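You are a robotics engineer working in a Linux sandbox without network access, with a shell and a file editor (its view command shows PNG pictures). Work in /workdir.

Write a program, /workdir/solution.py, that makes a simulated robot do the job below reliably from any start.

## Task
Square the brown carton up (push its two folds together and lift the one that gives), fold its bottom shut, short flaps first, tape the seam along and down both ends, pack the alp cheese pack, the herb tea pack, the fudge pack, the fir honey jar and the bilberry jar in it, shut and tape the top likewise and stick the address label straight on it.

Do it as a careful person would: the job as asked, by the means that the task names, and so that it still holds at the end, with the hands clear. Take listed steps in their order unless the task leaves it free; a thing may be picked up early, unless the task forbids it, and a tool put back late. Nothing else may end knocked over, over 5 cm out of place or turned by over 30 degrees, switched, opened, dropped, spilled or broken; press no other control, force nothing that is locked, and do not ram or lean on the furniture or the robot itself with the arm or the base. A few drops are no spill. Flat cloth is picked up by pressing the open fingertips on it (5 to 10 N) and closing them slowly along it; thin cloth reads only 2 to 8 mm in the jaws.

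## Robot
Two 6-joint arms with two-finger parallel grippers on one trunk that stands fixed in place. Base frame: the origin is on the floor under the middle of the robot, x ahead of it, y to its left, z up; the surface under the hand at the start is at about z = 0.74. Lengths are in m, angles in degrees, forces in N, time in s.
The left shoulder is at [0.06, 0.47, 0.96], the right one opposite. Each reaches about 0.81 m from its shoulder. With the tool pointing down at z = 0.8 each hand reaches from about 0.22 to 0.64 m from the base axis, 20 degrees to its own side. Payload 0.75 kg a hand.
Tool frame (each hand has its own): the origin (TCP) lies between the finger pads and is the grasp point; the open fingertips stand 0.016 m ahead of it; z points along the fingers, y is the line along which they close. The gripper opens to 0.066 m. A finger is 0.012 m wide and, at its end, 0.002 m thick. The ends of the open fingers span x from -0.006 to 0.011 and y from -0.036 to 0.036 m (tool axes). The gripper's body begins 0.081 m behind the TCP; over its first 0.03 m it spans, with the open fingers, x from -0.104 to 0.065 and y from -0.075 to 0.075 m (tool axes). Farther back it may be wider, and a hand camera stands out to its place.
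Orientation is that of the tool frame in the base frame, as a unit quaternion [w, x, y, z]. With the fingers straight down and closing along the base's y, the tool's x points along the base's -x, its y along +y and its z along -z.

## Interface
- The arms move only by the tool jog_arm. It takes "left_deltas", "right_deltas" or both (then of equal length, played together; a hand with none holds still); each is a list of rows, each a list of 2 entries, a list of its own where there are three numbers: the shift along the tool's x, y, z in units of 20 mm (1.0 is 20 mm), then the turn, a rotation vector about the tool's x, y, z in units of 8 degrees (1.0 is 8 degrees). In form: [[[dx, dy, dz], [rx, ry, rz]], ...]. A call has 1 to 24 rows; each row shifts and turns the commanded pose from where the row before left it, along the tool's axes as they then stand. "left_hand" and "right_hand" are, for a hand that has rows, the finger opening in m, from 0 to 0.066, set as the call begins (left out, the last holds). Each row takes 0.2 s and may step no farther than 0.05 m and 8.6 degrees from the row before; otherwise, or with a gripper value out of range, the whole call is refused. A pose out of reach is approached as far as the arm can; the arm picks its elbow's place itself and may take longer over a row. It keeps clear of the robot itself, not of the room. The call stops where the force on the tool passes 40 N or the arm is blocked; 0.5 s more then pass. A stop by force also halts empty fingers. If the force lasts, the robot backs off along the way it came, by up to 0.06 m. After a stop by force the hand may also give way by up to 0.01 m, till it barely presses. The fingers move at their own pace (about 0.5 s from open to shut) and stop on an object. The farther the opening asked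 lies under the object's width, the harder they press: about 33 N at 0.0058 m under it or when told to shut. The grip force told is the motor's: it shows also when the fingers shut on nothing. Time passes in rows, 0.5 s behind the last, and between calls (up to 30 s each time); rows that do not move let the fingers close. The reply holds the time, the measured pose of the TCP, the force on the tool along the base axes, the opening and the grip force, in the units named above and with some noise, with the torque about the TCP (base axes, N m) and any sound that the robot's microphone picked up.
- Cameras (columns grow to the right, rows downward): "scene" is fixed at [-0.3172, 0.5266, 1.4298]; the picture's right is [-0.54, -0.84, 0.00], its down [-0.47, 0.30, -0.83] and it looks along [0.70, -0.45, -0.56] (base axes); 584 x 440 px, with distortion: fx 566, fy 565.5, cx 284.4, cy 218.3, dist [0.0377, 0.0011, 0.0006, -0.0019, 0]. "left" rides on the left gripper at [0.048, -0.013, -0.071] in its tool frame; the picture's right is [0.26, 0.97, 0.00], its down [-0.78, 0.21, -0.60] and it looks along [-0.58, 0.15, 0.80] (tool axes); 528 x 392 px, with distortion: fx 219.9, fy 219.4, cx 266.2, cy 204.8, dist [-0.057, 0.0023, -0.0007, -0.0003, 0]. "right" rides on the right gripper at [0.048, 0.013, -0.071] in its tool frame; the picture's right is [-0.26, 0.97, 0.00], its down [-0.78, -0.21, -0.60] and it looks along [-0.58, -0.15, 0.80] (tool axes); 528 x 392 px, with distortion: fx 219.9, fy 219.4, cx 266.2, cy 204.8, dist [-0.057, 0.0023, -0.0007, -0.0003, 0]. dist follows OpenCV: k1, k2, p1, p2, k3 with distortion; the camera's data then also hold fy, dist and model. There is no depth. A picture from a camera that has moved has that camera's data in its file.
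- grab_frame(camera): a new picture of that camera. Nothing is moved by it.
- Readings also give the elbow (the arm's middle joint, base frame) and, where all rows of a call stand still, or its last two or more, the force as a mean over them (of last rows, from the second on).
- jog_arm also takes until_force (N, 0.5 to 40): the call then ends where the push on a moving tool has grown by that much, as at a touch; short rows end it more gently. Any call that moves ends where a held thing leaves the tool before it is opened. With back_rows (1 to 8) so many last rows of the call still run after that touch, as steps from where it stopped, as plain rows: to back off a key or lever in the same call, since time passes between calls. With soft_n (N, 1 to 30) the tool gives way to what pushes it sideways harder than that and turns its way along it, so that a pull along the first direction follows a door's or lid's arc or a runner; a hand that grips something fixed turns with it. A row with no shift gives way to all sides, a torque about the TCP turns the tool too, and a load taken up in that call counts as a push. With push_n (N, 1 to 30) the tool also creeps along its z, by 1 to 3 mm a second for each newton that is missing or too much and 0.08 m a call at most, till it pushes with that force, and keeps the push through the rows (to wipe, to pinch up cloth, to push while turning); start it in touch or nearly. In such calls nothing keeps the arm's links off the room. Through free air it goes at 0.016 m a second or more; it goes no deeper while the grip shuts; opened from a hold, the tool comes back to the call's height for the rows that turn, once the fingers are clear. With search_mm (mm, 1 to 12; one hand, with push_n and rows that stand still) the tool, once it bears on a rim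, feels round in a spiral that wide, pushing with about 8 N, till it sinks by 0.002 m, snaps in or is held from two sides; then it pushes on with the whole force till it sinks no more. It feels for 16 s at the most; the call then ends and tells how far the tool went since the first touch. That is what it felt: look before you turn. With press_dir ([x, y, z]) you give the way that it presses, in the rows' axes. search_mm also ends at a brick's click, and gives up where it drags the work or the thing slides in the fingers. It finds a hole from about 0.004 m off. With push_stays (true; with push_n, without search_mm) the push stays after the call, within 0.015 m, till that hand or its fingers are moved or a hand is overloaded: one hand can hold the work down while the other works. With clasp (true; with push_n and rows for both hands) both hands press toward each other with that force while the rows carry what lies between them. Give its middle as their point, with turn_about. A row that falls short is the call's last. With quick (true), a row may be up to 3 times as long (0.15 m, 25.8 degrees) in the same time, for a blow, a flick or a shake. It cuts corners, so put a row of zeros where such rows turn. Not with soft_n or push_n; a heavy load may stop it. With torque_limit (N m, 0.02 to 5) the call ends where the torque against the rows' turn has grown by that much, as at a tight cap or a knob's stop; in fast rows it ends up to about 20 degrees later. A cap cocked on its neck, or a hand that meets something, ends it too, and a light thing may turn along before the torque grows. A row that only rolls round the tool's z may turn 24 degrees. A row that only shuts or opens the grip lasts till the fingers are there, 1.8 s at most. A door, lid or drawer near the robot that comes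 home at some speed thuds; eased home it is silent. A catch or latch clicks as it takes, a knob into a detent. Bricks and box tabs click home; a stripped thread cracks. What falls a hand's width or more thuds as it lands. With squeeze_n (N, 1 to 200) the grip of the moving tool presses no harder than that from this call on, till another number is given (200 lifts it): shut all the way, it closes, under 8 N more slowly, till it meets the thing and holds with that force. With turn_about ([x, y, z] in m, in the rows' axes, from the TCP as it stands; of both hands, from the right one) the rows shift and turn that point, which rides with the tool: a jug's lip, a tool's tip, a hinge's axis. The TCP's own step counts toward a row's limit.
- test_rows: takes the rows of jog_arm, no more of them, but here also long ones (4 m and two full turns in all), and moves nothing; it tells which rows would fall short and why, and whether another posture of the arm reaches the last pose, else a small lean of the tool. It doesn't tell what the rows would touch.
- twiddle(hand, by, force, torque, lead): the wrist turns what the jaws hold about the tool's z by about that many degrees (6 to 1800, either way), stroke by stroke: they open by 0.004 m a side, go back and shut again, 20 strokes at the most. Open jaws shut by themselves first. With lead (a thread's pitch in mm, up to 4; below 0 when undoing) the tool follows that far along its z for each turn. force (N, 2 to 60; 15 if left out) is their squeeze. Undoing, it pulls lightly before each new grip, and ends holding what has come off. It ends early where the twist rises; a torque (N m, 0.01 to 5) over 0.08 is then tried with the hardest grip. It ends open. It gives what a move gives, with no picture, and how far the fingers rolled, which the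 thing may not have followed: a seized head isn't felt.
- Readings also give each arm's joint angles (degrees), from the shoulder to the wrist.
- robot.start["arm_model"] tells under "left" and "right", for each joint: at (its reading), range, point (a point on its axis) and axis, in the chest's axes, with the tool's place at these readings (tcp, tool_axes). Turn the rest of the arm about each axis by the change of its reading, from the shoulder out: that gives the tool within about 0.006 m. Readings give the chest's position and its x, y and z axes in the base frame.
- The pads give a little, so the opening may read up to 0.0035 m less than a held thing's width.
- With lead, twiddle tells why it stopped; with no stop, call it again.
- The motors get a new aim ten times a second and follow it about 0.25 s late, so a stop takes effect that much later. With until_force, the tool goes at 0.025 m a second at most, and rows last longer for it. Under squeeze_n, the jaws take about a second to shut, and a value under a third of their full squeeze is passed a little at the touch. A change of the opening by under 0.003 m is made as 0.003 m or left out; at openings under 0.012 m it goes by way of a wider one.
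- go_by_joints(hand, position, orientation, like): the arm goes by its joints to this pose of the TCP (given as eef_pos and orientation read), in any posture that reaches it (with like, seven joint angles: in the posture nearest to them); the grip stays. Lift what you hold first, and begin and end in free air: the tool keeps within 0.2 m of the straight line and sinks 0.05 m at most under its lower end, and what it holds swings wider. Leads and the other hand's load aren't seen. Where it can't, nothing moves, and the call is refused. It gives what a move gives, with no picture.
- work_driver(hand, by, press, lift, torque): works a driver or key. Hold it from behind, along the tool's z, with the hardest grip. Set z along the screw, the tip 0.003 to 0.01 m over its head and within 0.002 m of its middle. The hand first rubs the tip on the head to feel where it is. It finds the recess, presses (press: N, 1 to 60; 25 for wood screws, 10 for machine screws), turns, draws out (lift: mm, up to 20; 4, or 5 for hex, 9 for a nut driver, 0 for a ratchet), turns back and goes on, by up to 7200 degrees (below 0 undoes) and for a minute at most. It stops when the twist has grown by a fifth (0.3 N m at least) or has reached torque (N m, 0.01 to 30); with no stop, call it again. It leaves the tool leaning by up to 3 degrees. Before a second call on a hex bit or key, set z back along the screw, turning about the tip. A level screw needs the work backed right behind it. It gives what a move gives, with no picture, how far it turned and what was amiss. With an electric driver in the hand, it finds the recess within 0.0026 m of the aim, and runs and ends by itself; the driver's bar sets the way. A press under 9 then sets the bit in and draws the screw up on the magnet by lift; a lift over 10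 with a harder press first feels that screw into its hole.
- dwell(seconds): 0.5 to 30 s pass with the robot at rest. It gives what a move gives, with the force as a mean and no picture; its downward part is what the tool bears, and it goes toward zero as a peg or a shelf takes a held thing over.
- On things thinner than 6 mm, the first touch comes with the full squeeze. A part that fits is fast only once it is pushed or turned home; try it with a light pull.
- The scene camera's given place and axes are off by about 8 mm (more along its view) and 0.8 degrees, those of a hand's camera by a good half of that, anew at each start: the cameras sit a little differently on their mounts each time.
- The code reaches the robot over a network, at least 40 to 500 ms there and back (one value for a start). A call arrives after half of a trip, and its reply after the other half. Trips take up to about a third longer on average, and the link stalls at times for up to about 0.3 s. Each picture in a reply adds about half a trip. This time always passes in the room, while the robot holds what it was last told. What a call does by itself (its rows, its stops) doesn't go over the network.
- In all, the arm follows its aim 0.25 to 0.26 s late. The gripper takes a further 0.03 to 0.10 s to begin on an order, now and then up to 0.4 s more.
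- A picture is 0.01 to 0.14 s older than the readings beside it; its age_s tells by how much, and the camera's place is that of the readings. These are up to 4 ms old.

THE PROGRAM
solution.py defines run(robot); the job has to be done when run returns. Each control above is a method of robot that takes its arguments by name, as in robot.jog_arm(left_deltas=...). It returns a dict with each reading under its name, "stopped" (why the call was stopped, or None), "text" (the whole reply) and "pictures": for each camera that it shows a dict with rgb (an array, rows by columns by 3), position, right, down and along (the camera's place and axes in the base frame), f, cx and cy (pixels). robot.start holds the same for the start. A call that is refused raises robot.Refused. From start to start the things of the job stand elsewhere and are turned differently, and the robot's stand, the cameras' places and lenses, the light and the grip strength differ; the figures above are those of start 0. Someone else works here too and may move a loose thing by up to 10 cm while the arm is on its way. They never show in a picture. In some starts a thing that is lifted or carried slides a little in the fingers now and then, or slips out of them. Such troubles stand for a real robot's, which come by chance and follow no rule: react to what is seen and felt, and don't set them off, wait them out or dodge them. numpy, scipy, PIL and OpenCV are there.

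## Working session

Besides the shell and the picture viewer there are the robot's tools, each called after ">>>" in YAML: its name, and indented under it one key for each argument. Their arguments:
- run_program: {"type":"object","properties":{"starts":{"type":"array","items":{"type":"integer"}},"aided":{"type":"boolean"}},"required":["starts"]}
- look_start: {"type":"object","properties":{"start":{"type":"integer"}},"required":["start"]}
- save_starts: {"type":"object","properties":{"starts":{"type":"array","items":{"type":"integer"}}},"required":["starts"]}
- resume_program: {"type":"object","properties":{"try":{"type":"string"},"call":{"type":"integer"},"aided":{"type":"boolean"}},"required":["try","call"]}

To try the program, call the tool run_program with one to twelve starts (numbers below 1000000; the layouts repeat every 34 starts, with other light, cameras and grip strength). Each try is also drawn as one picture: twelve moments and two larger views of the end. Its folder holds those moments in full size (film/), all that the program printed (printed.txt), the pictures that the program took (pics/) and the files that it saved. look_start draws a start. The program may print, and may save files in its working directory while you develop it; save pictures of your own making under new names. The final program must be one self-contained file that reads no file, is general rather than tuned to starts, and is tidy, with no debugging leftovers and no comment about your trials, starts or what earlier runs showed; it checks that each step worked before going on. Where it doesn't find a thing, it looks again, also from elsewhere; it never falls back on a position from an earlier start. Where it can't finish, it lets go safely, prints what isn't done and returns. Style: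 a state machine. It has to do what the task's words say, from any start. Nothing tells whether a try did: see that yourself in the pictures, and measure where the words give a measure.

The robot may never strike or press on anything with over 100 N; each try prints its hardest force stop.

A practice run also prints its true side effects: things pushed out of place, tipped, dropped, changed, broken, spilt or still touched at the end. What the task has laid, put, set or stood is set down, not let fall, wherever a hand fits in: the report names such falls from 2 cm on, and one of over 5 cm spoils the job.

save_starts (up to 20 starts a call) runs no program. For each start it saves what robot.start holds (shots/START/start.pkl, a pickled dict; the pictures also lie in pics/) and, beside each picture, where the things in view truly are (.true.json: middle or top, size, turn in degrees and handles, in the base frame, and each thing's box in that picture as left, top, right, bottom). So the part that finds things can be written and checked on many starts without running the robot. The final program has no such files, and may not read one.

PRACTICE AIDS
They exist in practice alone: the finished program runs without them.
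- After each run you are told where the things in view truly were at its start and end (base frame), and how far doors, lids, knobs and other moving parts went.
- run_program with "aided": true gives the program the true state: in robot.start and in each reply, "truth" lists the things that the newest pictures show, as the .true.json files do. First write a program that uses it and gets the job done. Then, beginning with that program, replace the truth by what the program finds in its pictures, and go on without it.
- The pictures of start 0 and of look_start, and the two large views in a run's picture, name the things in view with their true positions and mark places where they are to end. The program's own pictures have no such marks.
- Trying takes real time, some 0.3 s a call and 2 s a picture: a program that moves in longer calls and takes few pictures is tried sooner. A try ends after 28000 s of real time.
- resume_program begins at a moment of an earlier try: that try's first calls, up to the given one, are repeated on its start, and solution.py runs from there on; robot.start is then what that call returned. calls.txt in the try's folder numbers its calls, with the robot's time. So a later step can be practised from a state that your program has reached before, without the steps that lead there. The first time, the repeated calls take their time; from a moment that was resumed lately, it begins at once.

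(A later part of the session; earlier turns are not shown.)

>>> run_program:
  starts: [6,20,26,31]
  aided: true

```text
start 6: the program ran to its end; ended at 244 s after 128 calls; force stops 0; side effects: none; picture: runs/120_start6/film.png
truly, at the start (base frame, m): brown carton middle [0.405, 0.048, 0.742], turned -78.0 degrees; alp cheese pack middle [0.362, 0.257, 0.761], turned 44.0 degrees; brown carton inside top [0.356, 0.038, 0.828], turned -78.0 degrees; herb tea pack middle [0.461, 0.297, 0.762], turned 86.0 degrees; fudge pack middle [0.639, 0.366, 0.756], turned 135.0 degrees; fir honey jar middle [0.365, 0.404, 0.764], turned 97.0 degrees; bilberry jar middle [0.533, 0.424, 0.764], turned -3.0 degrees; address label middle [0.413, -0.53, 0.815], turned -83.0 degrees; brown carton front bottom flap middle [0.308, 0.028, 0.742], turned to 0.0 degrees (shut 90.0, open 0.0); brown carton back bottom flap middle [0.343, -0.139, 0.752], turned to 0.0 degrees (shut 90.0, open 0.0); brown carton left bottom flap middle [0.305, 0.063, 0.749], turned to 0.0 degrees (shut 90.0, open 0.0); brown carton back wall middle [0.44, -0.119, 0.752], turned to 178.0 degrees (shut 90.0, open 0.0); brown carton left wall middle [0.398, 0.082, 0.749], turned to 2.0 degrees (shut 90.0, open 0.0); brown carton right bottom flap middle [0.354, -0.172, 0.745], turned to -0.0 degrees (shut 90.0, open 0.0); brown carton right wall middle [0.447, -0.153, 0.745], turned to 2.0 degrees (shut 90.0, open 0.0); brown carton front top flap middle [0.502, 0.068, 0.742], turned to 0.0 degrees (shut 90.0, open 0.0)
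truly, at the end (base frame, m): brown carton middle [0.405, 0.048, 0.742], turned -78.0 degrees; alp cheese pack middle [0.362, 0.257, 0.761], turned 44.0 degrees; herb tea pack middle [0.461, 0.297, 0.762], turned 86.0 degrees; fudge pack middle [0.639, 0.366, 0.756], turned 135.0 degrees; fir honey jar middle [0.365, 0.404, 0.764], turned 97.0 degrees; bilberry jar middle [0.533, 0.424, 0.764], turned -3.0 degrees; address label middle [0.413, -0.53, 0.815], turned -83.0 degrees; label feeder middle [0.439, -0.527, 0.777], turned -83.0 degrees; red tape gun middle [0.475, -0.34, 0.769], turned -6.0 degrees; brown carton right bottom flap middle [0.354, -0.172, 0.745], turned to -0.0 degrees (shut 90.0, open 0.0); brown carton back bottom flap middle [0.343, -0.139, 0.752], turned to 0.0 degrees (shut 90.0, open 0.0); brown carton right wall middle [0.447, -0.153, 0.745], turned to 2.0 degrees (shut 90.0, open 0.0); brown carton back wall middle [0.44, -0.119, 0.752], turned to 178.0 degrees (shut 90.0, open 0.0); brown carton left wall middle [0.398, 0.082, 0.749], turned to 2.0 degrees (shut 90.0, open 0.0); brown carton left bottom flap middle [0.305, 0.063, 0.749], turned to 0.0 degrees (shut 90.0, open 0.0); brown carton left top flap middle [0.491, 0.101, 0.749], turned to 0.0 degrees (shut 90.0, open 0.0)
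truly, parts that move: brown carton front bottom flap turns from 90 (shut) to 0 (open) degrees: 0 at the start, 0 to 0 on the way, 0 at the end; brown carton back bottom flap turns from 90 (shut) to 0 (open) degrees: 0 at the start, 0 to 0 on the way, 0 at the end; brown carton left bottom flap turns from 90 (shut) to 0 (open) degrees: 0 at the start, 0 to 0 on the way, 0 at the end; brown carton back wall turns from 90 (shut) to 0 (open) degrees: 178 at the start, 178 to 178 on the way, 178 at the end; brown carton left wall turns from 90 (shut) to 0 (open) degrees: 2 at the start, 2 to 2 on the way, 2 at the end; brown carton right bottom flap turns from 90 (shut) to 0 (open) degrees: -0 at the start, -0 to -0 on the way, -0 at the end; brown carton right wall turns from 90 (shut) to 0 (open) degrees: 2 at the start, 2 to 2 on the way, 2 at the end; brown carton front top flap turns from 90 (shut) to 0 (open) degrees: 0 at the start, 0 to 0 on the way, 0 at the end

start 20: the program ran to its end; ended at 123 s after 58 calls; force stops 0; side effects: none; picture: runs/120_start20/film.png
truly, at the start (base frame, m): brown carton middle [0.466, 0.204, 0.742], turned -101.0 degrees; alp cheese pack middle [0.271, 0.341, 0.761], turned -90.0 degrees; brown carton inside top [0.417, 0.213, 0.828], turned -101.0 degrees; herb tea pack middle [0.403, 0.4, 0.762], turned -87.0 degrees; fudge pack middle [0.39, 0.507, 0.756], turned -147.0 degrees; fir honey jar middle [0.272, 0.543, 0.764], turned 2.0 degrees; bilberry jar middle [0.531, 0.507, 0.764], turned 172.0 degrees; address label middle [0.416, -0.368, 0.815], turned -81.0 degrees; brown carton back bottom flap middle [0.338, 0.055, 0.752], turned to 0.0 degrees (shut 90.0, open 0.0); brown carton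 back wall middle [0.435, 0.037, 0.752], turned to 178.0 degrees (shut 90.0, open 0.0); red tape gun middle [0.406, -0.166, 0.769], turned 7.0 degrees; brown carton back top flap middle [0.532, 0.019, 0.752], turned to 0.0 degrees (shut 90.0, open 0.0); brown carton front bottom flap middle [0.369, 0.222, 0.742], turned to 0.0 degrees (shut 90.0, open 0.0); brown carton left bottom flap middle [0.379, 0.256, 0.749], turned to 0.0 degrees (shut 90.0, open 0.0); brown carton left wall middle [0.473, 0.238, 0.749], turned to 2.0 degrees (shut 90.0, open 0.0); brown carton front top flap middle [0.563, 0.186, 0.742], turned to 0.0 degrees (shut 90.0, open 0.0)
truly, at the end (base frame, m): brown carton middle [0.466, 0.204, 0.742], turned -101.0 degrees; alp cheese pack middle [0.271, 0.341, 0.761], turned -90.0 degrees; brown carton inside top [0.417, 0.213, 0.828], turned -101.0 degrees; herb tea pack middle [0.403, 0.4, 0.762], turned -87.0 degrees; fudge pack middle [0.39, 0.507, 0.756], turned -147.0 degrees; fir honey jar middle [0.272, 0.543, 0.764], turned 2.0 degrees; bilberry jar middle [0.531, 0.507, 0.764], turned 172.0 degrees; address label middle [0.416, -0.368, 0.815], turned -81.0 degrees; red tape gun middle [0.389, -0.185, 0.769], turned -4.0 degrees; label feeder middle [0.442, -0.363, 0.777], turned -81.0 degrees; brown carton left wall middle [0.473, 0.238, 0.749], turned to 2.0 degrees (shut 90.0, open 0.0); brown carton right wall middle [0.428, 0.002, 0.745], turned to 2.0 degrees (shut 90.0, open 0.0); brown carton left bottom flap middle [0.379, 0.256, 0.749], turned to 0.0 degrees (shut 90.0, open 0.0); brown carton right bottom flap middle [0.335, 0.02, 0.745], turned to -0.0 degrees (shut 90.0, open 0.0); brown carton left top flap middle [0.566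, 0.221, 0.749], turned to 0.0 degrees (shut 90.0, open 0.0); brown carton back wall middle [0.435, 0.037, 0.752], turned to 178.0 degrees (shut 90.0, open 0.0)
truly, parts that move: brown carton back bottom flap turns from 90 (shut) to 0 (open) degrees: 0 at the start, 0 to 0 on the way, 0 at the end; brown carton back wall turns from 90 (shut) to 0 (open) degrees: 178 at the start, 178 to 178 on the way, 178 at the end; brown carton back top flap turns from 90 (shut) to 0 (open) degrees: 0 at the start, 0 to 0 on the way, 0 at the end; brown carton front bottom flap turns from 90 (shut) to 0 (open) degrees: 0 at the start, 0 to 0 on the way, 0 at the end; brown carton left bottom flap turns from 90 (shut) to 0 (open) degrees: 0 at the start, 0 to 0 on the way, 0 at the end; brown carton left wall turns from 90 (shut) to 0 (open) degrees: 2 at the start, 2 to 2 on the way, 2 at the end; brown carton front top flap turns from 90 (shut) to 0 (open) degrees: 0 at the start, 0 to 0 on the way, 0 at the end; brown carton left top flap turns from 90 (shut) to 0 (open) degrees: 0 at the start, 0 to 0 on the way, 0 at the end

start 26: the program ran to its end; ended at 243 s after 131 calls; force stops 0; side effects: none; picture: runs/120_start26/film.png
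truly, at the start (base frame, m): brown carton middle [0.44, 0.028, 0.742], turned -87.0 degrees; alp cheese pack middle [0.337, 0.386, 0.761], turned 1.0 degrees; brown carton inside top [0.39, 0.026, 0.828], turned -87.0 degrees; herb tea pack middle [0.452, 0.402, 0.762], turned -158.0 degrees; fudge pack middle [0.454, 0.253, 0.756], turned 106.0 degrees; fir honey jar middle [0.558, 0.224, 0.764], turned 50.0 degrees; bilberry jar middle [0.329, 0.291, 0.764], turned -17.0 degrees; address label middle [0.396, -0.58, 0.815], turned -114.0 degrees; brown carton front bottom flap middle [0.341, 0.024, 0.742], turned to 0.0 degrees (shut 90.0, open 0.0); brown carton back bottom flap middle [0.349, -0.146, 0.752], turned to 0.0 degrees (shut 90.0, open 0.0); brown carton left bottom flap middle [0.344, 0.059, 0.749], turned to 0.0 degrees (shut 90.0, open 0.0); brown carton back wall middle [0.447, -0.141, 0.752], turned to 178.0 degrees (shut 90.0, open 0.0); brown carton left wall middle [0.438, 0.063, 0.749], turned to 2.0 degrees (shut 90.0, open 0.0); brown carton right bottom flap middle [0.354, -0.181, 0.745], turned to -0.0 degrees (shut 90.0, open 0.0); brown carton right wall middle [0.449, -0.177, 0.745], turned to 2.0 degrees (shut 90.0, open 0.0); brown carton front top flap middle [0.539, 0.033, 0.742], turned to 0.0 degrees (shut 90.0, open 0.0)
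truly, at the end (base frame, m): brown carton middle [0.44, 0.028, 0.742], turned -87.0 degrees; alp cheese pack middle [0.337, 0.386, 0.761], turned 1.0 degrees; herb tea pack middle [0.452, 0.402, 0.762], turned -158.0 degrees; fudge pack middle [0.454, 0.253, 0.756], turned 106.0 degrees; fir honey jar middle [0.558, 0.224, 0.764], turned 50.0 degrees; bilberry jar middle [0.329, 0.291, 0.764], turned -17.0 degrees; address label middle [0.396, -0.58, 0.815], turned -114.0 degrees; red tape gun middle [0.469, -0.374, 0.769], turned -4.0 degrees; label feeder middle [0.419, -0.59, 0.777], turned -114.0 degrees; brown carton right bottom flap middle [0.354, -0.181, 0.745], turned to -0.0 degrees (shut 90.0, open 0.0); brown carton back bottom flap middle [0.349, -0.146, 0.752], turned to 0.0 degrees (shut 90.0, open 0.0); brown carton right wall middle [0.449, -0.177, 0.745], turned to 2.0 degrees (shut 90.0, open 0.0); brown carton back wall middle [0.447, -0.141, 0.752], turned to 178.0 degrees (shut 90.0, open 0.0); brown carton right top flap middle [0.544, -0.172, 0.745], turned to -0.0 degrees (shut 90.0, open 0.0); brown carton back top flap middle [0.546, -0.137, 0.752], turned to 0.0 degrees (shut 90.0, open 0.0); brown carton left bottom flap middle [0.344, 0.059, 0.749], turned to 0.0 degrees (shut 90.0, open 0.0)
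truly, parts that move: brown carton front bottom flap turns from 90 (shut) to 0 (open) degrees: 0 at the start, 0 to 0 on the way, 0 at the end; brown carton back bottom flap turns from 90 (shut) to 0 (open) degrees: 0 at the start, 0 to 0 on the way, 0 at the end; brown carton left bottom flap turns from 90 (shut) to 0 (open) degrees: 0 at the start, 0 to 0 on the way, 0 at the end; brown carton back wall turns from 90 (shut) to 0 (open) degrees: 178 at the start, 178 to 178 on the way, 178 at the end; brown carton left wall turns from 90 (shut) to 0 (open) degrees: 2 at the start, 2 to 2 on the way, 2 at the end; brown carton right bottom flap turns from 90 (shut) to 0 (open) degrees: -0 at the start, -0 to -0 on the way, -0 at the end; brown carton right wall turns from 90 (shut) to 0 (open) degrees: 2 at the start, 2 to 2 on the way, 2 at the end; brown carton front top flap turns from 90 (shut) to 0 (open) degrees: 0 at the start, 0 to 0 on the way, 0 at the end

start 31: the program ran to its end; ended at 257 s after 131 calls; force stops 0; side effects: none; picture: runs/120_start31/film.png
truly, at the start (base frame, m): brown carton middle [0.447, -0.023, 0.742], turned -98.0 degrees; alp cheese pack middle [0.582, 0.325, 0.761], turned -116.0 degrees; brown carton inside top [0.398, -0.016, 0.828], turned -98.0 degrees; herb tea pack middle [0.454, 0.194, 0.762], turned 124.0 degrees; fudge pack middle [0.653, 0.135, 0.756], turned -7.0 degrees; fir honey jar middle [0.434, 0.41, 0.764], turned -169.0 degrees; bilberry jar middle [0.4, 0.32, 0.764], turned -57.0 degrees; address label middle [0.563, -0.563, 0.815], turned -80.0 degrees; brown carton left bottom flap middle [0.358, 0.025, 0.749], turned to 0.0 degrees (shut 90.0, open 0.0); brown carton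 front bottom flap middle [0.349, -0.01, 0.742], turned to 0.0 degrees (shut 90.0, open 0.0); brown carton back bottom flap middle [0.326, -0.178, 0.752], turned to 0.0 degrees (shut 90.0, open 0.0); brown carton left wall middle [0.452, 0.012, 0.749], turned to 2.0 degrees (shut 90.0, open 0.0); brown carton right bottom flap middle [0.325, -0.213, 0.745], turned to -0.0 degrees (shut 90.0, open 0.0); brown carton back wall middle [0.424, -0.192, 0.752], turned to 178.0 degrees (shut 90.0, open 0.0); brown carton right wall middle [0.419, -0.227, 0.745], turned to 2.0 degrees (shut 90.0, open 0.0); brown carton left top flap middle [0.546, -0.001, 0.749], turned to 0.0 degrees (shut 90.0, open 0.0)
truly, at the end (base frame, m): brown carton middle [0.447, -0.023, 0.742], turned -98.0 degrees; alp cheese pack middle [0.582, 0.325, 0.761], turned -116.0 degrees; herb tea pack middle [0.454, 0.194, 0.762], turned 124.0 degrees; fudge pack middle [0.653, 0.135, 0.756], turned -7.0 degrees; fir honey jar middle [0.434, 0.41, 0.764], turned -169.0 degrees; bilberry jar middle [0.4, 0.32, 0.764], turned -57.0 degrees; address label middle [0.563, -0.563, 0.815], turned -80.0 degrees; red tape gun middle [0.498, -0.389, 0.769], turned -7.0 degrees; brown carton right bottom flap middle [0.325, -0.213, 0.745], turned to -0.0 degrees (shut 90.0, open 0.0); brown carton right wall middle [0.419, -0.227, 0.745], turned to 2.0 degrees (shut 90.0, open 0.0); brown carton back bottom flap middle [0.326, -0.178, 0.752], turned to 0.0 degrees (shut 90.0, open 0.0); brown carton back wall middle [0.424, -0.192, 0.752], turned to 178.0 degrees (shut 90.0, open 0.0); brown carton back top flap middle [0.522, -0.205, 0.752], turned to 0.0 degrees (shut 90.0, open 0.0); label feeder middle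 [0.589, -0.559, 0.777], turned -80.0 degrees
truly, parts that move: brown carton left bottom flap turns from 90 (shut) to 0 (open) degrees: 0 at the start, 0 to 0 on the way, 0 at the end; brown carton front bottom flap turns from 90 (shut) to 0 (open) degrees: 0 at the start, 0 to 0 on the way, 0 at the end; brown carton back bottom flap turns from 90 (shut) to 0 (open) degrees: 0 at the start, 0 to 0 on the way, 0 at the end; brown carton left wall turns from 90 (shut) to 0 (open) degrees: 2 at the start, 2 to 2 on the way, 2 at the end; brown carton right bottom flap turns from 90 (shut) to 0 (open) degrees: -0 at the start, -0 to -0 on the way, -0 at the end; brown carton back wall turns from 90 (shut) to 0 (open) degrees: 178 at the start, 178 to 178 on the way, 178 at the end; brown carton right wall turns from 90 (shut) to 0 (open) degrees: 2 at the start, 2 to 2 on the way, 2 at the end; brown carton left top flap turns from 90 (shut) to 0 (open) degrees: 0 at the start, 0 to 0 on the way, 0 at the end
```

```bash
cd /workdir; for d in runs/120_*; do echo == $d; grep -E "CHECK|HUNG|SPUN|LAY|FLIP|overturned|NOW|While|EXC|FETCH" $d/printed.txt | cut -c1-240; done; cp sol_ctx29a.py solution.py
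```

```text
== runs/120_start20
[50 98s] overturned False 0.29 0.93 [0.556 -0.207 5.388]
[50 98s] CHECK upright False
EXC Trouble('the arm stopped: stopped in row 18 (right hand): the held thing left the tool; the commanded pose is now the measured one') [('hang_gun', 1725), ('move', 437), ('play', 404), ('send', 420)]
== runs/120_start26
[48 77s] overturned False 0.34 0.86 [0.598 -0.446 -5.763]
[48 77s] CHECK upright False
[61 105s] HUNG tilt -10 handle [-2 4 10] up 0.273 F [2 0 -6] gap 0.0218
[66 113s] SPUN tilt 28 handle [-4 -5 9] up 0.270 F [-3 0 -4] gap 0.0217
[71 126s] LAY tilt 92 handle [7 -4 17] up 0.012 F [2 -1 2] gap 0.0217
[73 130s] FLIPPED [0.462, -0.402, 0.767]
[73 130s] FETCH
[79 139s] overturned True 0.67 0.0 [0.611 -0.431 -1.361]
[83 150s] overturned True 0.8 0.0 [0.607 -0.439 -6.375]
[93 168s] HUNG tilt -12 handle [5 4 9] up 0.272 F [0 -0 -6] gap 0.0219
[98 177s] SPUN tilt 27 handle [2 -6 7] up 0.271 F [-5 -1 -6] gap 0.0217
[103 190s] LAY tilt 90 handle [2 -4 11] up 0.011 F [2 -1 1] gap 0.0217
[120 217s] NOW tape
== runs/120_start31
[48 81s] overturned False 0.45 0.38 [0.649 -0.368 14.726]
[48 81s] CHECK upright False
[59 108s] HUNG tilt -4 handle [0 -1 12] up 0.272 F [1 -0 -6] gap 0.0217
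[64 118s] SPUN tilt 24 handle [-16 1 10] up 0.274 F [1 0 -2] gap 0.0217
[69 131s] LAY tilt 94 handle [2 0 24] up 0.015 F [3 -1 13] gap 0.0217
[71 135s] FLIPPED [0.498, -0.421, 0.767]
[71 135s] FETCH
[79 151s] overturned True 0.82 0.0 [0.651 -0.456 -8.518]
[83 160s] overturned True 0.82 0.0 [0.65 -0.454 -8.898]
[93 178s] HUNG tilt -8 handle [7 -1 10] up 0.272 F [0 1 -8] gap 0.0217
[98 187s] SPUN tilt 29 handle [-8 0 6] up 0.275 F [-8 -1 -6] gap 0.0217
[103 201s] LAY tilt 91 handle [-7 1 17] up 0.015 F [-0 -2 10] gap 0.0217
[120 230s] NOW tape
== runs/120_start6
[48 80s] overturned False 0.36 0.86 [0.593 -0.424 -8.859]
[48 80s] CHECK upright False
[59 106s] HUNG tilt -6 handle [-11 4 16] up 0.273 F [1 0 -7] gap 0.0218
[64 114s] SPUN tilt 31 handle [-7 -8 18] up 0.273 F [-2 0 -4] gap 0.0217
[69 128s] LAY tilt 94 handle [13 -6 22] up 0.013 F [2 -0 15] gap 0.0217
[71 132s] FLIPPED [0.467, -0.378, 0.767]
[71 132s] FETCH
[77 140s] overturned True 0.81 0.0 [0.608 -0.42 -9.277]
[81 152s] overturned True 0.84 0.0 [0.607 -0.418 -9.365]
[91 170s] HUNG tilt -11 handle [-3 5 14] up 0.275 F [0 -0 -7] gap 0.0218
[96 179s] SPUN tilt 25 handle [2 -8 16] up 0.270 F [-1 -0 -3] gap 0.0217
[101 192s] LAY tilt 90 handle [7 -4 14] up 0.013 F [-2 -3 10] gap 0.0217
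[118 220s] NOW tape
```

>>> run_program:
  starts: [246,247,248,249,250,251,252,253,255,256,257,258]

```text
start 246: the program ran to its end; ended at 1439 s after 798 calls; force stops 0; side effects: none; picture: runs/121_start246/film.png
truly, at the start (base frame, m): brown carton middle [0.307, -0.055, 0.742], turned -59.0 degrees; alp cheese pack middle [0.343, 0.34, 0.761], turned 3.0 degrees; brown carton inside top [0.265, -0.081, 0.828], turned -59.0 degrees; herb tea pack middle [0.582, 0.154, 0.762], turned -50.0 degrees; fudge pack middle [0.334, 0.189, 0.756], turned 69.0 degrees; fir honey jar middle [0.227, 0.194, 0.764], turned -135.0 degrees; bilberry jar middle [0.426, 0.223, 0.764], turned -172.0 degrees; address label middle [0.289, -0.568, 0.815], turned -72.0 degrees; brown carton back wall middle [0.395, -0.201, 0.752], turned to 178.0 degrees (shut 90.0, open 0.0); brown carton left top flap middle [0.371, 0.024, 0.749], turned to 0.0 degrees (shut 90.0, open 0.0); brown carton back bottom flap middle [0.31, -0.252, 0.752], turned to 0.0 degrees (shut 90.0, open 0.0); brown carton front bottom flap middle [0.222, -0.106, 0.742], turned to 0.0 degrees (shut 90.0, open 0.0); brown carton left wall middle [0.289, -0.025, 0.749], turned to 2.0 degrees (shut 90.0, open 0.0); brown carton front top flap middle [0.392, -0.004, 0.742], turned to 0.0 degrees (shut 90.0, open 0.0); brown carton left bottom flap middle [0.208, -0.074, 0.749], turned to 0.0 degrees (shut 90.0, open 0.0); brown carton back top flap middle [0.479, -0.15, 0.752], turned to 0.0 degrees (shut 90.0, open 0.0)
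truly, at the end (base frame, m): brown carton middle [0.4, 0.058, 0.797], turned -25.0 degrees; address label middle [0.352, -0.057, 0.855], turned -113.0 degrees; label feeder middle [0.313, -0.558, 0.777], turned -73.0 degrees; red tape gun middle [0.485, -0.376, 0.769], turned -6.0 degrees; brown carton back wall middle [0.331, -0.101, 0.797], turned to 91.7 degrees (shut 90.0, open 0.0); brown carton back top flap middle [0.35, -0.062, 0.853], turned to 90.2 degrees (shut 90.0, open 0.0); brown carton right top flap middle [0.437, -0.056, 0.849], turned to 89.9 degrees (shut 90.0, open 0.0); brown carton front top flap middle [0.382, 0.019, 0.853], turned to 90.2 degrees (shut 90.0, open 0.0); brown carton right wall middle [0.476, -0.073, 0.797], turned to 88.3 degrees (shut 90.0, open 0.0); brown carton left top flap middle [0.295, 0.013, 0.849], turned to 89.9 degrees (shut 90.0, open 0.0); brown carton left wall middle [0.255, 0.029, 0.797], turned to 88.3 degrees (shut 90.0, open 0.0); brown carton back bottom flap middle [0.35, -0.062, 0.742], turned to 90.0 degrees (shut 90.0, open 0.0)
truly, parts that move: brown carton back wall turns from 90 (shut) to 0 (open) degrees: 178 at the start, 45 to 178 on the way, 91.7 at the end; brown carton left top flap turns from 90 (shut) to 0 (open) degrees: 0 at the start, -83.4 to 127 on the way, 89.9 at the end; brown carton back bottom flap turns from 90 (shut) to 0 (open) degrees: 0 at the start, -2.6 to 90.3 on the way, 90 at the end; brown carton front bottom flap turns from 90 (shut) to 0 (open) degrees: 0 at the start, -1.5 to 90.3 on the way, 90 at the end; brown carton left wall turns from 90 (shut) to 0 (open) degrees: 2 at the start, 2 to 135 on the way, 88.3 at the end; brown carton front top flap turns from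 90 (shut) to 0 (open) degrees: 0 at the start, -83.4 to 90.3 on the way, 90.2 at the end; brown carton left bottom flap turns from 90 (shut) to 0 (open) degrees: 0 at the start, 0 to 139.3 on the way, 89.7 at the end; brown carton back top flap turns from 90 (shut) to 0 (open) degrees: 0 at the start, -84.7 to 90.3 on the way, 90.2 at the end
While trying to take up the goods: the arm stopped: stopped in row 7 (left hand): the held thing left the tool; the commanded pose is now the measured one.
While trying to take up the tape gun: the arm stopped: stopped in row 6 (right hand): the held thing left the tool; the commanded pose is now the measured one.

start 247: the program ran to its end; ended at 1353 s after 723 calls; force stops 0; side effects: none; picture: runs/121_start247/film.png
truly, at the start (base frame, m): brown carton middle [0.418, -0.015, 0.742], turned -90.0 degrees; alp cheese pack middle [0.494, 0.385, 0.761], turned 29.0 degrees; brown carton inside top [0.368, -0.015, 0.828], turned -90.0 degrees; herb tea pack middle [0.403, 0.2, 0.762], turned -87.0 degrees; fudge pack middle [0.558, 0.196, 0.756], turned 147.0 degrees; fir honey jar middle [0.381, 0.362, 0.764], turned 6.0 degrees; bilberry jar middle [0.274, 0.344, 0.764], turned 80.0 degrees; address label middle [0.393, -0.55, 0.815], turned -90.0 degrees; brown carton front bottom flap middle [0.319, -0.015, 0.742], turned to 0.0 degrees (shut 90.0, open 0.0); brown carton left bottom flap middle [0.323, 0.02, 0.749], turned to 0.0 degrees (shut 90.0, open 0.0); brown carton back bottom flap middle [0.319, -0.185, 0.752], turned to 0.0 degrees (shut 90.0, open 0.0); brown carton left wall middle [0.418, 0.02, 0.749], turned to 2.0 degrees (shut 90.0, open 0.0); brown carton right bottom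 flap middle [0.323, -0.22, 0.745], turned to -0.0 degrees (shut 90.0, open 0.0); brown carton back wall middle [0.418, -0.185, 0.752], turned to 178.0 degrees (shut 90.0, open 0.0); brown carton left top flap middle [0.513, 0.02, 0.749], turned to 0.0 degrees (shut 90.0, open 0.0); brown carton right wall middle [0.418, -0.22, 0.745], turned to 2.0 degrees (shut 90.0, open 0.0)
truly, at the end (base frame, m): brown carton middle [0.401, 0.061, 0.797], turned -23.0 degrees; address label middle [0.355, -0.056, 0.855], turned 65.0 degrees; red tape gun middle [0.458, -0.393, 0.769], turned -7.0 degrees; label feeder middle [0.419, -0.55, 0.777], turned -90.0 degrees; brown carton back wall middle [0.337, -0.1, 0.797], turned to 91.1 degrees (shut 90.0, open 0.0); brown carton back top flap middle [0.353, -0.061, 0.853], turned to 90.2 degrees (shut 90.0, open 0.0); brown carton right top flap middle [0.441, -0.051, 0.849], turned to 90.0 degrees (shut 90.0, open 0.0); brown carton front top flap middle [0.384, 0.021, 0.853], turned to 90.2 degrees (shut 90.0, open 0.0); brown carton left top flap middle [0.296, 0.011, 0.849], turned to 90.0 degrees (shut 90.0, open 0.0); brown carton right wall middle [0.481, -0.067, 0.797], turned to 88.9 degrees (shut 90.0, open 0.0); brown carton back bottom flap middle [0.353, -0.061, 0.742], turned to 90.0 degrees (shut 90.0, open 0.0); brown carton left wall middle [0.256, 0.027, 0.797], turned to 88.9 degrees (shut 90.0, open 0.0)
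truly, parts that move: brown carton front bottom flap turns from 90 (shut) to 0 (open) degrees: 0 at the start, -0.3 to 90.3 on the way, 90 at the end; brown carton left bottom flap turns from 90 (shut) to 0 (open) degrees: 0 at the start, 0 to 148.3 on the way, 89.7 at the end; brown carton back bottom flap turns from 90 (shut) to 0 (open) degrees: 0 at the start, -2.5 to 90.3 on the way, 90 at the end; brown carton left wall turns from 90 (shut) to 0 (open) degrees: 2 at the start, 2 to 135 on the way, 88.9 at the end; brown carton right bottom flap turns from 90 (shut) to 0 (open) degrees: -0 at the start, -0 to 148 on the way, 89.7 at the end; brown carton back wall turns from 90 (shut) to 0 (open) degrees: 178 at the start, 45 to 178 on the way, 91.1 at the end; brown carton left top flap turns from 90 (shut) to 0 (open) degrees: 0 at the start, -85.8 to 127 on the way, 90 at the end; brown carton right wall turns from 90 (shut) to 0 (open) degrees: 2 at the start, 2 to 90.6 on the way, 88.9 at the end

start 248: the program ran to its end; ended at 1599 s after 777 calls; force stops 0; side effects: none; picture: runs/121_start248/film.png
truly, at the start (base frame, m): brown carton middle [0.468, -0.015, 0.742], turned -90.0 degrees; alp cheese pack middle [0.343, 0.199, 0.761], turned -110.0 degrees; brown carton inside top [0.418, -0.015, 0.828], turned -90.0 degrees; herb tea pack middle [0.473, 0.191, 0.762], turned 86.0 degrees; fudge pack middle [0.599, 0.232, 0.756], turned -145.0 degrees; fir honey jar middle [0.36, 0.374, 0.764], turned 95.0 degrees; bilberry jar middle [0.532, 0.353, 0.764], turned 41.0 degrees; address label middle [0.443, -0.55, 0.815], turned -90.0 degrees; brown carton left bottom flap middle [0.373, 0.02, 0.749], turned to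 0.0 degrees (shut 90.0, open 0.0); brown carton front bottom flap middle [0.369, -0.015, 0.742], turned to 0.0 degrees (shut 90.0, open 0.0); brown carton back bottom flap middle [0.369, -0.185, 0.752], turned to 0.0 degrees (shut 90.0, open 0.0); brown carton right bottom flap middle [0.373, -0.22, 0.745], turned to -0.0 degrees (shut 90.0, open 0.0); brown carton left wall middle [0.468, 0.02, 0.749], turned to 2.0 degrees (shut 90.0, open 0.0); brown carton back wall middle [0.468, -0.185, 0.752], turned to 178.0 degrees (shut 90.0, open 0.0); brown carton right wall middle [0.468, -0.22, 0.745], turned to 2.0 degrees (shut 90.0, open 0.0); brown carton left top flap middle [0.563, 0.02, 0.749], turned to 0.0 degrees (shut 90.0, open 0.0)
truly, at the end (base frame, m): brown carton middle [0.399, 0.06, 0.797], turned -23.0 degrees; address label middle [0.351, -0.056, 0.855], turned 67.0 degrees; red tape gun middle [0.496, -0.391, 0.769], turned -8.0 degrees; label feeder middle [0.469, -0.551, 0.777], turned -90.0 degrees; brown carton back wall middle [0.335, -0.101, 0.797], turned to 91.3 degrees (shut 90.0, open 0.0); brown carton back top flap middle [0.351, -0.061, 0.853], turned to 90.2 degrees (shut 90.0, open 0.0); brown carton right top flap middle [0.439, -0.052, 0.849], turned to 90.0 degrees (shut 90.0, open 0.0); brown carton front top flap middle [0.382, 0.02, 0.853], turned to 90.1 degrees (shut 90.0, open 0.0); brown carton left top flap middle [0.295, 0.011, 0.849], turned to 90.0 degrees (shut 90.0, open 0.0); brown carton right wall middle [0.479, -0.069, 0.797], turned to 88.7 degrees (shut 90.0, open 0.0); brown carton back bottom flap middle [0.351, -0.061, 0.742], turned to 90.0 degrees (shut 90.0, open 0.0); brown carton left wall middle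 [0.255, 0.027, 0.797], turned to 88.7 degrees (shut 90.0, open 0.0)
truly, parts that move: brown carton left bottom flap turns from 90 (shut) to 0 (open) degrees: 0 at the start, 0 to 139.5 on the way, 89.7 at the end; brown carton front bottom flap turns from 90 (shut) to 0 (open) degrees: 0 at the start, -1.3 to 90.4 on the way, 90 at the end; brown carton back bottom flap turns from 90 (shut) to 0 (open) degrees: 0 at the start, -2.6 to 90.4 on the way, 90 at the end; brown carton right bottom flap turns from 90 (shut) to 0 (open) degrees: -0 at the start, -0 to 147.6 on the way, 89.7 at the end; brown carton left wall turns from 90 (shut) to 0 (open) degrees: 2 at the start, 2 to 135 on the way, 88.7 at the end; brown carton back wall turns from 90 (shut) to 0 (open) degrees: 178 at the start, 45 to 178 on the way, 91.3 at the end; brown carton right wall turns from 90 (shut) to 0 (open) degrees: 2 at the start, 2 to 91.1 on the way, 88.7 at the end; brown carton left top flap turns from 90 (shut) to 0 (open) degrees: 0 at the start, -84.6 to 127 on the way, 90 at the end
While trying to take up the tape gun: the arm stopped: stopped in row 5 (right hand): the held thing left the tool; the commanded pose is now the measured one.

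start 249: the program ran to its end; ended at 1550 s after 734 calls; force stops 0; side effects: none; picture: runs/121_start249/film.png
truly, at the start (base frame, m): brown carton middle [0.478, 0.016, 0.742], turned -83.0 degrees; alp cheese pack middle [0.53, 0.448, 0.761], turned -21.0 degrees; brown carton inside top [0.429, 0.01, 0.828], turned -83.0 degrees; herb tea pack middle [0.32, 0.196, 0.762], turned 66.0 degrees; fudge pack middle [0.447, 0.341, 0.756], turned -43.0 degrees; fir honey jar middle [0.44, 0.231, 0.764], turned -155.0 degrees; address label middle [0.461, -0.504, 0.815], turned -100.0 degrees; brown carton front bottom flap middle [0.38, 0.004, 0.742], turned to 0.0 degrees (shut 90.0, open 0.0); brown carton left bottom flap middle [0.379, 0.039, 0.749], turned to 0.0 degrees (shut 90.0, open 0.0); brown carton back bottom flap middle [0.4, -0.165, 0.752], turned to 0.0 degrees (shut 90.0, open 0.0); brown carton left wall middle [0.474, 0.051, 0.749], turned to 2.0 degrees (shut 90.0, open 0.0); brown carton right bottom flap middle [0.408, -0.199, 0.745], turned to -0.0 degrees (shut 90.0, open 0.0); brown carton back wall middle [0.498, -0.153, 0.752], turned to 178.0 degrees (shut 90.0, open 0.0); brown carton left top flap middle [0.568, 0.062, 0.749], turned to 0.0 degrees (shut 90.0, open 0.0); brown carton front top flap middle [0.576, 0.027, 0.742], turned to 0.0 degrees (shut 90.0, open 0.0); brown carton back top flap middle [0.596, -0.141, 0.752], turned to 0.0 degrees (shut 90.0, open 0.0)
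truly, at the end (base frame, m): brown carton middle [0.398, 0.053, 0.797], turned -23.0 degrees; address label middle [0.348, -0.064, 0.855], turned 67.0 degrees; red tape gun middle [0.475, -0.353, 0.769], turned -2.0 degrees; label feeder middle [0.486, -0.509, 0.777], turned -100.0 degrees; brown carton back wall middle [0.332, -0.108, 0.797], turned to 90.4 degrees (shut 90.0, open 0.0); brown carton back top flap middle [0.348, -0.068, 0.853], turned to 90.2 degrees (shut 90.0, open 0.0); brown carton right top flap middle [0.437, -0.058, 0.849], turned to 89.9 degrees (shut 90.0, open 0.0); brown carton front top flap middle [0.381, 0.013, 0.853], turned to 90.2 degrees (shut 90.0, open 0.0); brown carton right wall middle [0.477, -0.074, 0.797], turned to 89.6 degrees (shut 90.0, open 0.0); brown carton left top flap middle [0.292, 0.003, 0.849], turned to 89.9 degrees (shut 90.0, open 0.0); brown carton back bottom flap middle [0.348, -0.068, 0.742], turned to 90.0 degrees (shut 90.0, open 0.0)
truly, parts that move: brown carton front bottom flap turns from 90 (shut) to 0 (open) degrees: 0 at the start, -1.5 to 90.3 on the way, 90 at the end; brown carton left bottom flap turns from 90 (shut) to 0 (open) degrees: 0 at the start, 0 to 148.8 on the way, 89.7 at the end; brown carton back bottom flap turns from 90 (shut) to 0 (open) degrees: 0 at the start, -2.6 to 90.3 on the way, 90 at the end; brown carton left wall turns from 90 (shut) to 0 (open) degrees: 2 at the start, 2 to 135 on the way, 89.6 at the end; brown carton right bottom flap turns from 90 (shut) to 0 (open) degrees: -0 at the start, -0 to 147.4 on the way, 89.7 at the end; brown carton back wall turns from 90 (shut) to 0 (open) degrees: 178 at the start, 45 to 178 on the way, 90.4 at the end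; brown carton left top flap turns from 90 (shut) to 0 (open) degrees: 0 at the start, -85.2 to 127.1 on the way, 89.9 at the end; brown carton front top flap turns from 90 (shut) to 0 (open) degrees: 0 at the start, -82.1 to 90.3 on the way, 90.2 at the end
While trying to bring the goods within easy reach: the arm stopped: stopped in row 13 (left hand): the held thing left the tool; the commanded pose is now the measured one.

start 250: the program ran to its end; ended at 1364 s after 712 calls; force stops 0; side effects: none; picture: runs/121_start250/film.png
truly, at the start (base frame, m): brown carton middle [0.342, 0.028, 0.742], turned -82.0 degrees; alp cheese pack middle [0.288, 0.393, 0.761], turned 41.0 degrees; brown carton inside top [0.293, 0.022, 0.828], turned -82.0 degrees; herb tea pack middle [0.377, 0.245, 0.762], turned -91.0 degrees; fudge pack middle [0.43, 0.492, 0.756], turned -9.0 degrees; fir honey jar middle [0.479, 0.237, 0.764], turned 52.0 degrees; bilberry jar middle [0.442, 0.367, 0.764], turned -133.0 degrees; address label middle [0.435, -0.548, 0.815], turned -57.0 degrees; brown carton left bottom flap middle [0.244, 0.051, 0.749], turned to 0.0 degrees (shut 90.0, open 0.0); brown carton front bottom flap middle [0.244, 0.015, 0.742], turned to 0.0 degrees (shut 90.0, open 0.0); brown carton left wall middle [0.338, 0.063, 0.749], turned to 2.0 degrees (shut 90.0, open 0.0); brown carton back bottom flap middle [0.267, -0.153, 0.752], turned to 0.0 degrees (shut 90.0, open 0.0); brown carton back wall middle [0.365, -0.14, 0.752], turned to 178.0 degrees (shut 90.0, open 0.0); brown carton left top flap middle [0.432, 0.076, 0.749], turned to 0.0 degrees (shut 90.0, open 0.0); brown carton front top flap middle [0.44, 0.041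, 0.742], turned to 0.0 degrees (shut 90.0, open 0.0); brown carton back top flap middle [0.462, -0.127, 0.752], turned to 0.0 degrees (shut 90.0, open 0.0)
truly, at the end (base frame, m): brown carton middle [0.395, 0.024, 0.797], turned -32.0 degrees; address label middle [0.335, -0.086, 0.855], turned 57.0 degrees; red tape gun middle [0.372, -0.369, 0.769], turned 0.0 degrees; label feeder middle [0.457, -0.534, 0.777], turned -57.0 degrees; brown carton back top flap middle [0.332, -0.09, 0.853], turned to 90.2 degrees (shut 90.0, open 0.0); brown carton back wall middle [0.309, -0.127, 0.797], turned to 92.1 degrees (shut 90.0, open 0.0); brown carton right top flap middle [0.418, -0.094, 0.849], turned to 89.9 degrees (shut 90.0, open 0.0); brown carton right wall middle [0.456, -0.116, 0.797], turned to 87.9 degrees (shut 90.0, open 0.0); brown carton front top flap middle [0.373, -0.013, 0.853], turned to 90.2 degrees (shut 90.0, open 0.0); brown carton left top flap middle [0.286, -0.009, 0.849], turned to 89.9 degrees (shut 90.0, open 0.0)
truly, parts that move: brown carton left bottom flap turns from 90 (shut) to 0 (open) degrees: 0 at the start, 0 to 139.3 on the way, 89.7 at the end; brown carton front bottom flap turns from 90 (shut) to 0 (open) degrees: 0 at the start, -1.3 to 90.3 on the way, 90 at the end; brown carton left wall turns from 90 (shut) to 0 (open) degrees: 2 at the start, 2 to 135 on the way, 87.9 at the end; brown carton back bottom flap turns from 90 (shut) to 0 (open) degrees: 0 at the start, -2.5 to 90.3 on the way, 90 at the end; brown carton back wall turns from 90 (shut) to 0 (open) degrees: 178 at the start, 45 to 178 on the way, 92.1 at the end; brown carton left top flap turns from 90 (shut) to 0 (open) degrees: 0 at the start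, -87.5 to 127 on the way, 89.9 at the end; brown carton front top flap turns from 90 (shut) to 0 (open) degrees: 0 at the start, -83.6 to 90.3 on the way, 90.2 at the end; brown carton back top flap turns from 90 (shut) to 0 (open) degrees: 0 at the start, -85 to 90.3 on the way, 90.2 at the end
While trying to stand it on end: a pose was out of reach.

start 251: the program ran to its end; ended at 1335 s after 702 calls; force stops 0; side effects: none; picture: runs/121_start251/film.png
truly, at the start (base frame, m): brown carton middle [0.429, 0.049, 0.742], turned -90.0 degrees; alp cheese pack middle [0.462, 0.295, 0.761], turned 77.0 degrees; brown carton inside top [0.38, 0.049, 0.828], turned -90.0 degrees; herb tea pack middle [0.319, 0.277, 0.762], turned -89.0 degrees; fudge pack middle [0.557, 0.233, 0.756], turned -94.0 degrees; fir honey jar middle [0.355, 0.416, 0.764], turned 12.0 degrees; bilberry jar middle [0.565, 0.409, 0.764], turned 56.0 degrees; address label middle [0.308, -0.531, 0.815], turned -77.0 degrees; brown carton back bottom flap middle [0.329, -0.12, 0.752], turned to 0.0 degrees (shut 90.0, open 0.0); brown carton back wall middle [0.428, -0.121, 0.752], turned to 178.0 degrees (shut 90.0, open 0.0); brown carton front bottom flap middle [0.331, 0.05, 0.742], turned to 0.0 degrees (shut 90.0, open 0.0); brown carton left bottom flap middle [0.335, 0.085, 0.749], turned to 0.0 degrees (shut 90.0, open 0.0); brown carton left wall middle [0.43, 0.084, 0.749], turned to 2.0 degrees (shut 90.0, open 0.0); brown carton back top flap middle [0.527, -0.122, 0.752], turned to 0.0 degrees (shut 90.0, open 0.0); brown carton front top flap middle [0.528, 0.048, 0.742], turned to 0.0 degrees (shut 90.0, open 0.0); brown carton left top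 flap middle [0.525, 0.083, 0.749], turned to 0.0 degrees (shut 90.0, open 0.0)
truly, at the end (base frame, m): brown carton middle [0.402, 0.053, 0.797], turned -25.0 degrees; address label middle [0.353, -0.061, 0.855], turned -114.0 degrees; label feeder middle [0.333, -0.525, 0.777], turned -77.0 degrees; red tape gun middle [0.489, -0.341, 0.769], turned -7.0 degrees; brown carton back wall middle [0.33, -0.106, 0.797], turned to 91.0 degrees (shut 90.0, open 0.0); brown carton back top flap middle [0.348, -0.067, 0.853], turned to 90.2 degrees (shut 90.0, open 0.0); brown carton right top flap middle [0.437, -0.061, 0.849], turned to 89.9 degrees (shut 90.0, open 0.0); brown carton front top flap middle [0.383, 0.014, 0.853], turned to 90.2 degrees (shut 90.0, open 0.0); brown carton left top flap middle [0.295, 0.008, 0.849], turned to 89.9 degrees (shut 90.0, open 0.0); brown carton back bottom flap middle [0.348, -0.067, 0.742], turned to 90.0 degrees (shut 90.0, open 0.0)
truly, parts that move: brown carton back bottom flap turns from 90 (shut) to 0 (open) degrees: 0 at the start, -2.5 to 90.3 on the way, 90 at the end; brown carton back wall turns from 90 (shut) to 0 (open) degrees: 178 at the start, 45 to 178 on the way, 91 at the end; brown carton front bottom flap turns from 90 (shut) to 0 (open) degrees: 0 at the start, -0.6 to 90.3 on the way, 90 at the end; brown carton left bottom flap turns from 90 (shut) to 0 (open) degrees: 0 at the start, 0 to 148.1 on the way, 89.7 at the end; brown carton left wall turns from 90 (shut) to 0 (open) degrees: 2 at the start, 2 to 135 on the way, 89 at the end; brown carton back top flap turns from 90 (shut) to 0 (open) degrees: 0 at the start, -80.6 to 90.3 on the way, 90.2 at the end; brown carton front top flap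 turns from 90 (shut) to 0 (open) degrees: 0 at the start, -81.9 to 90.3 on the way, 90.2 at the end; brown carton left top flap turns from 90 (shut) to 0 (open) degrees: 0 at the start, -83.9 to 127 on the way, 89.9 at the end
While trying to take up the goods: the arm stopped: stopped in row 6 (left hand): the held thing left the tool; the commanded pose is now the measured one.
While trying to stick the label on: a pose was out of reach.

start 252: the program ran to its end; ended at 1460 s after 764 calls; force stops 0; side effects: none; picture: runs/121_start252/film.png
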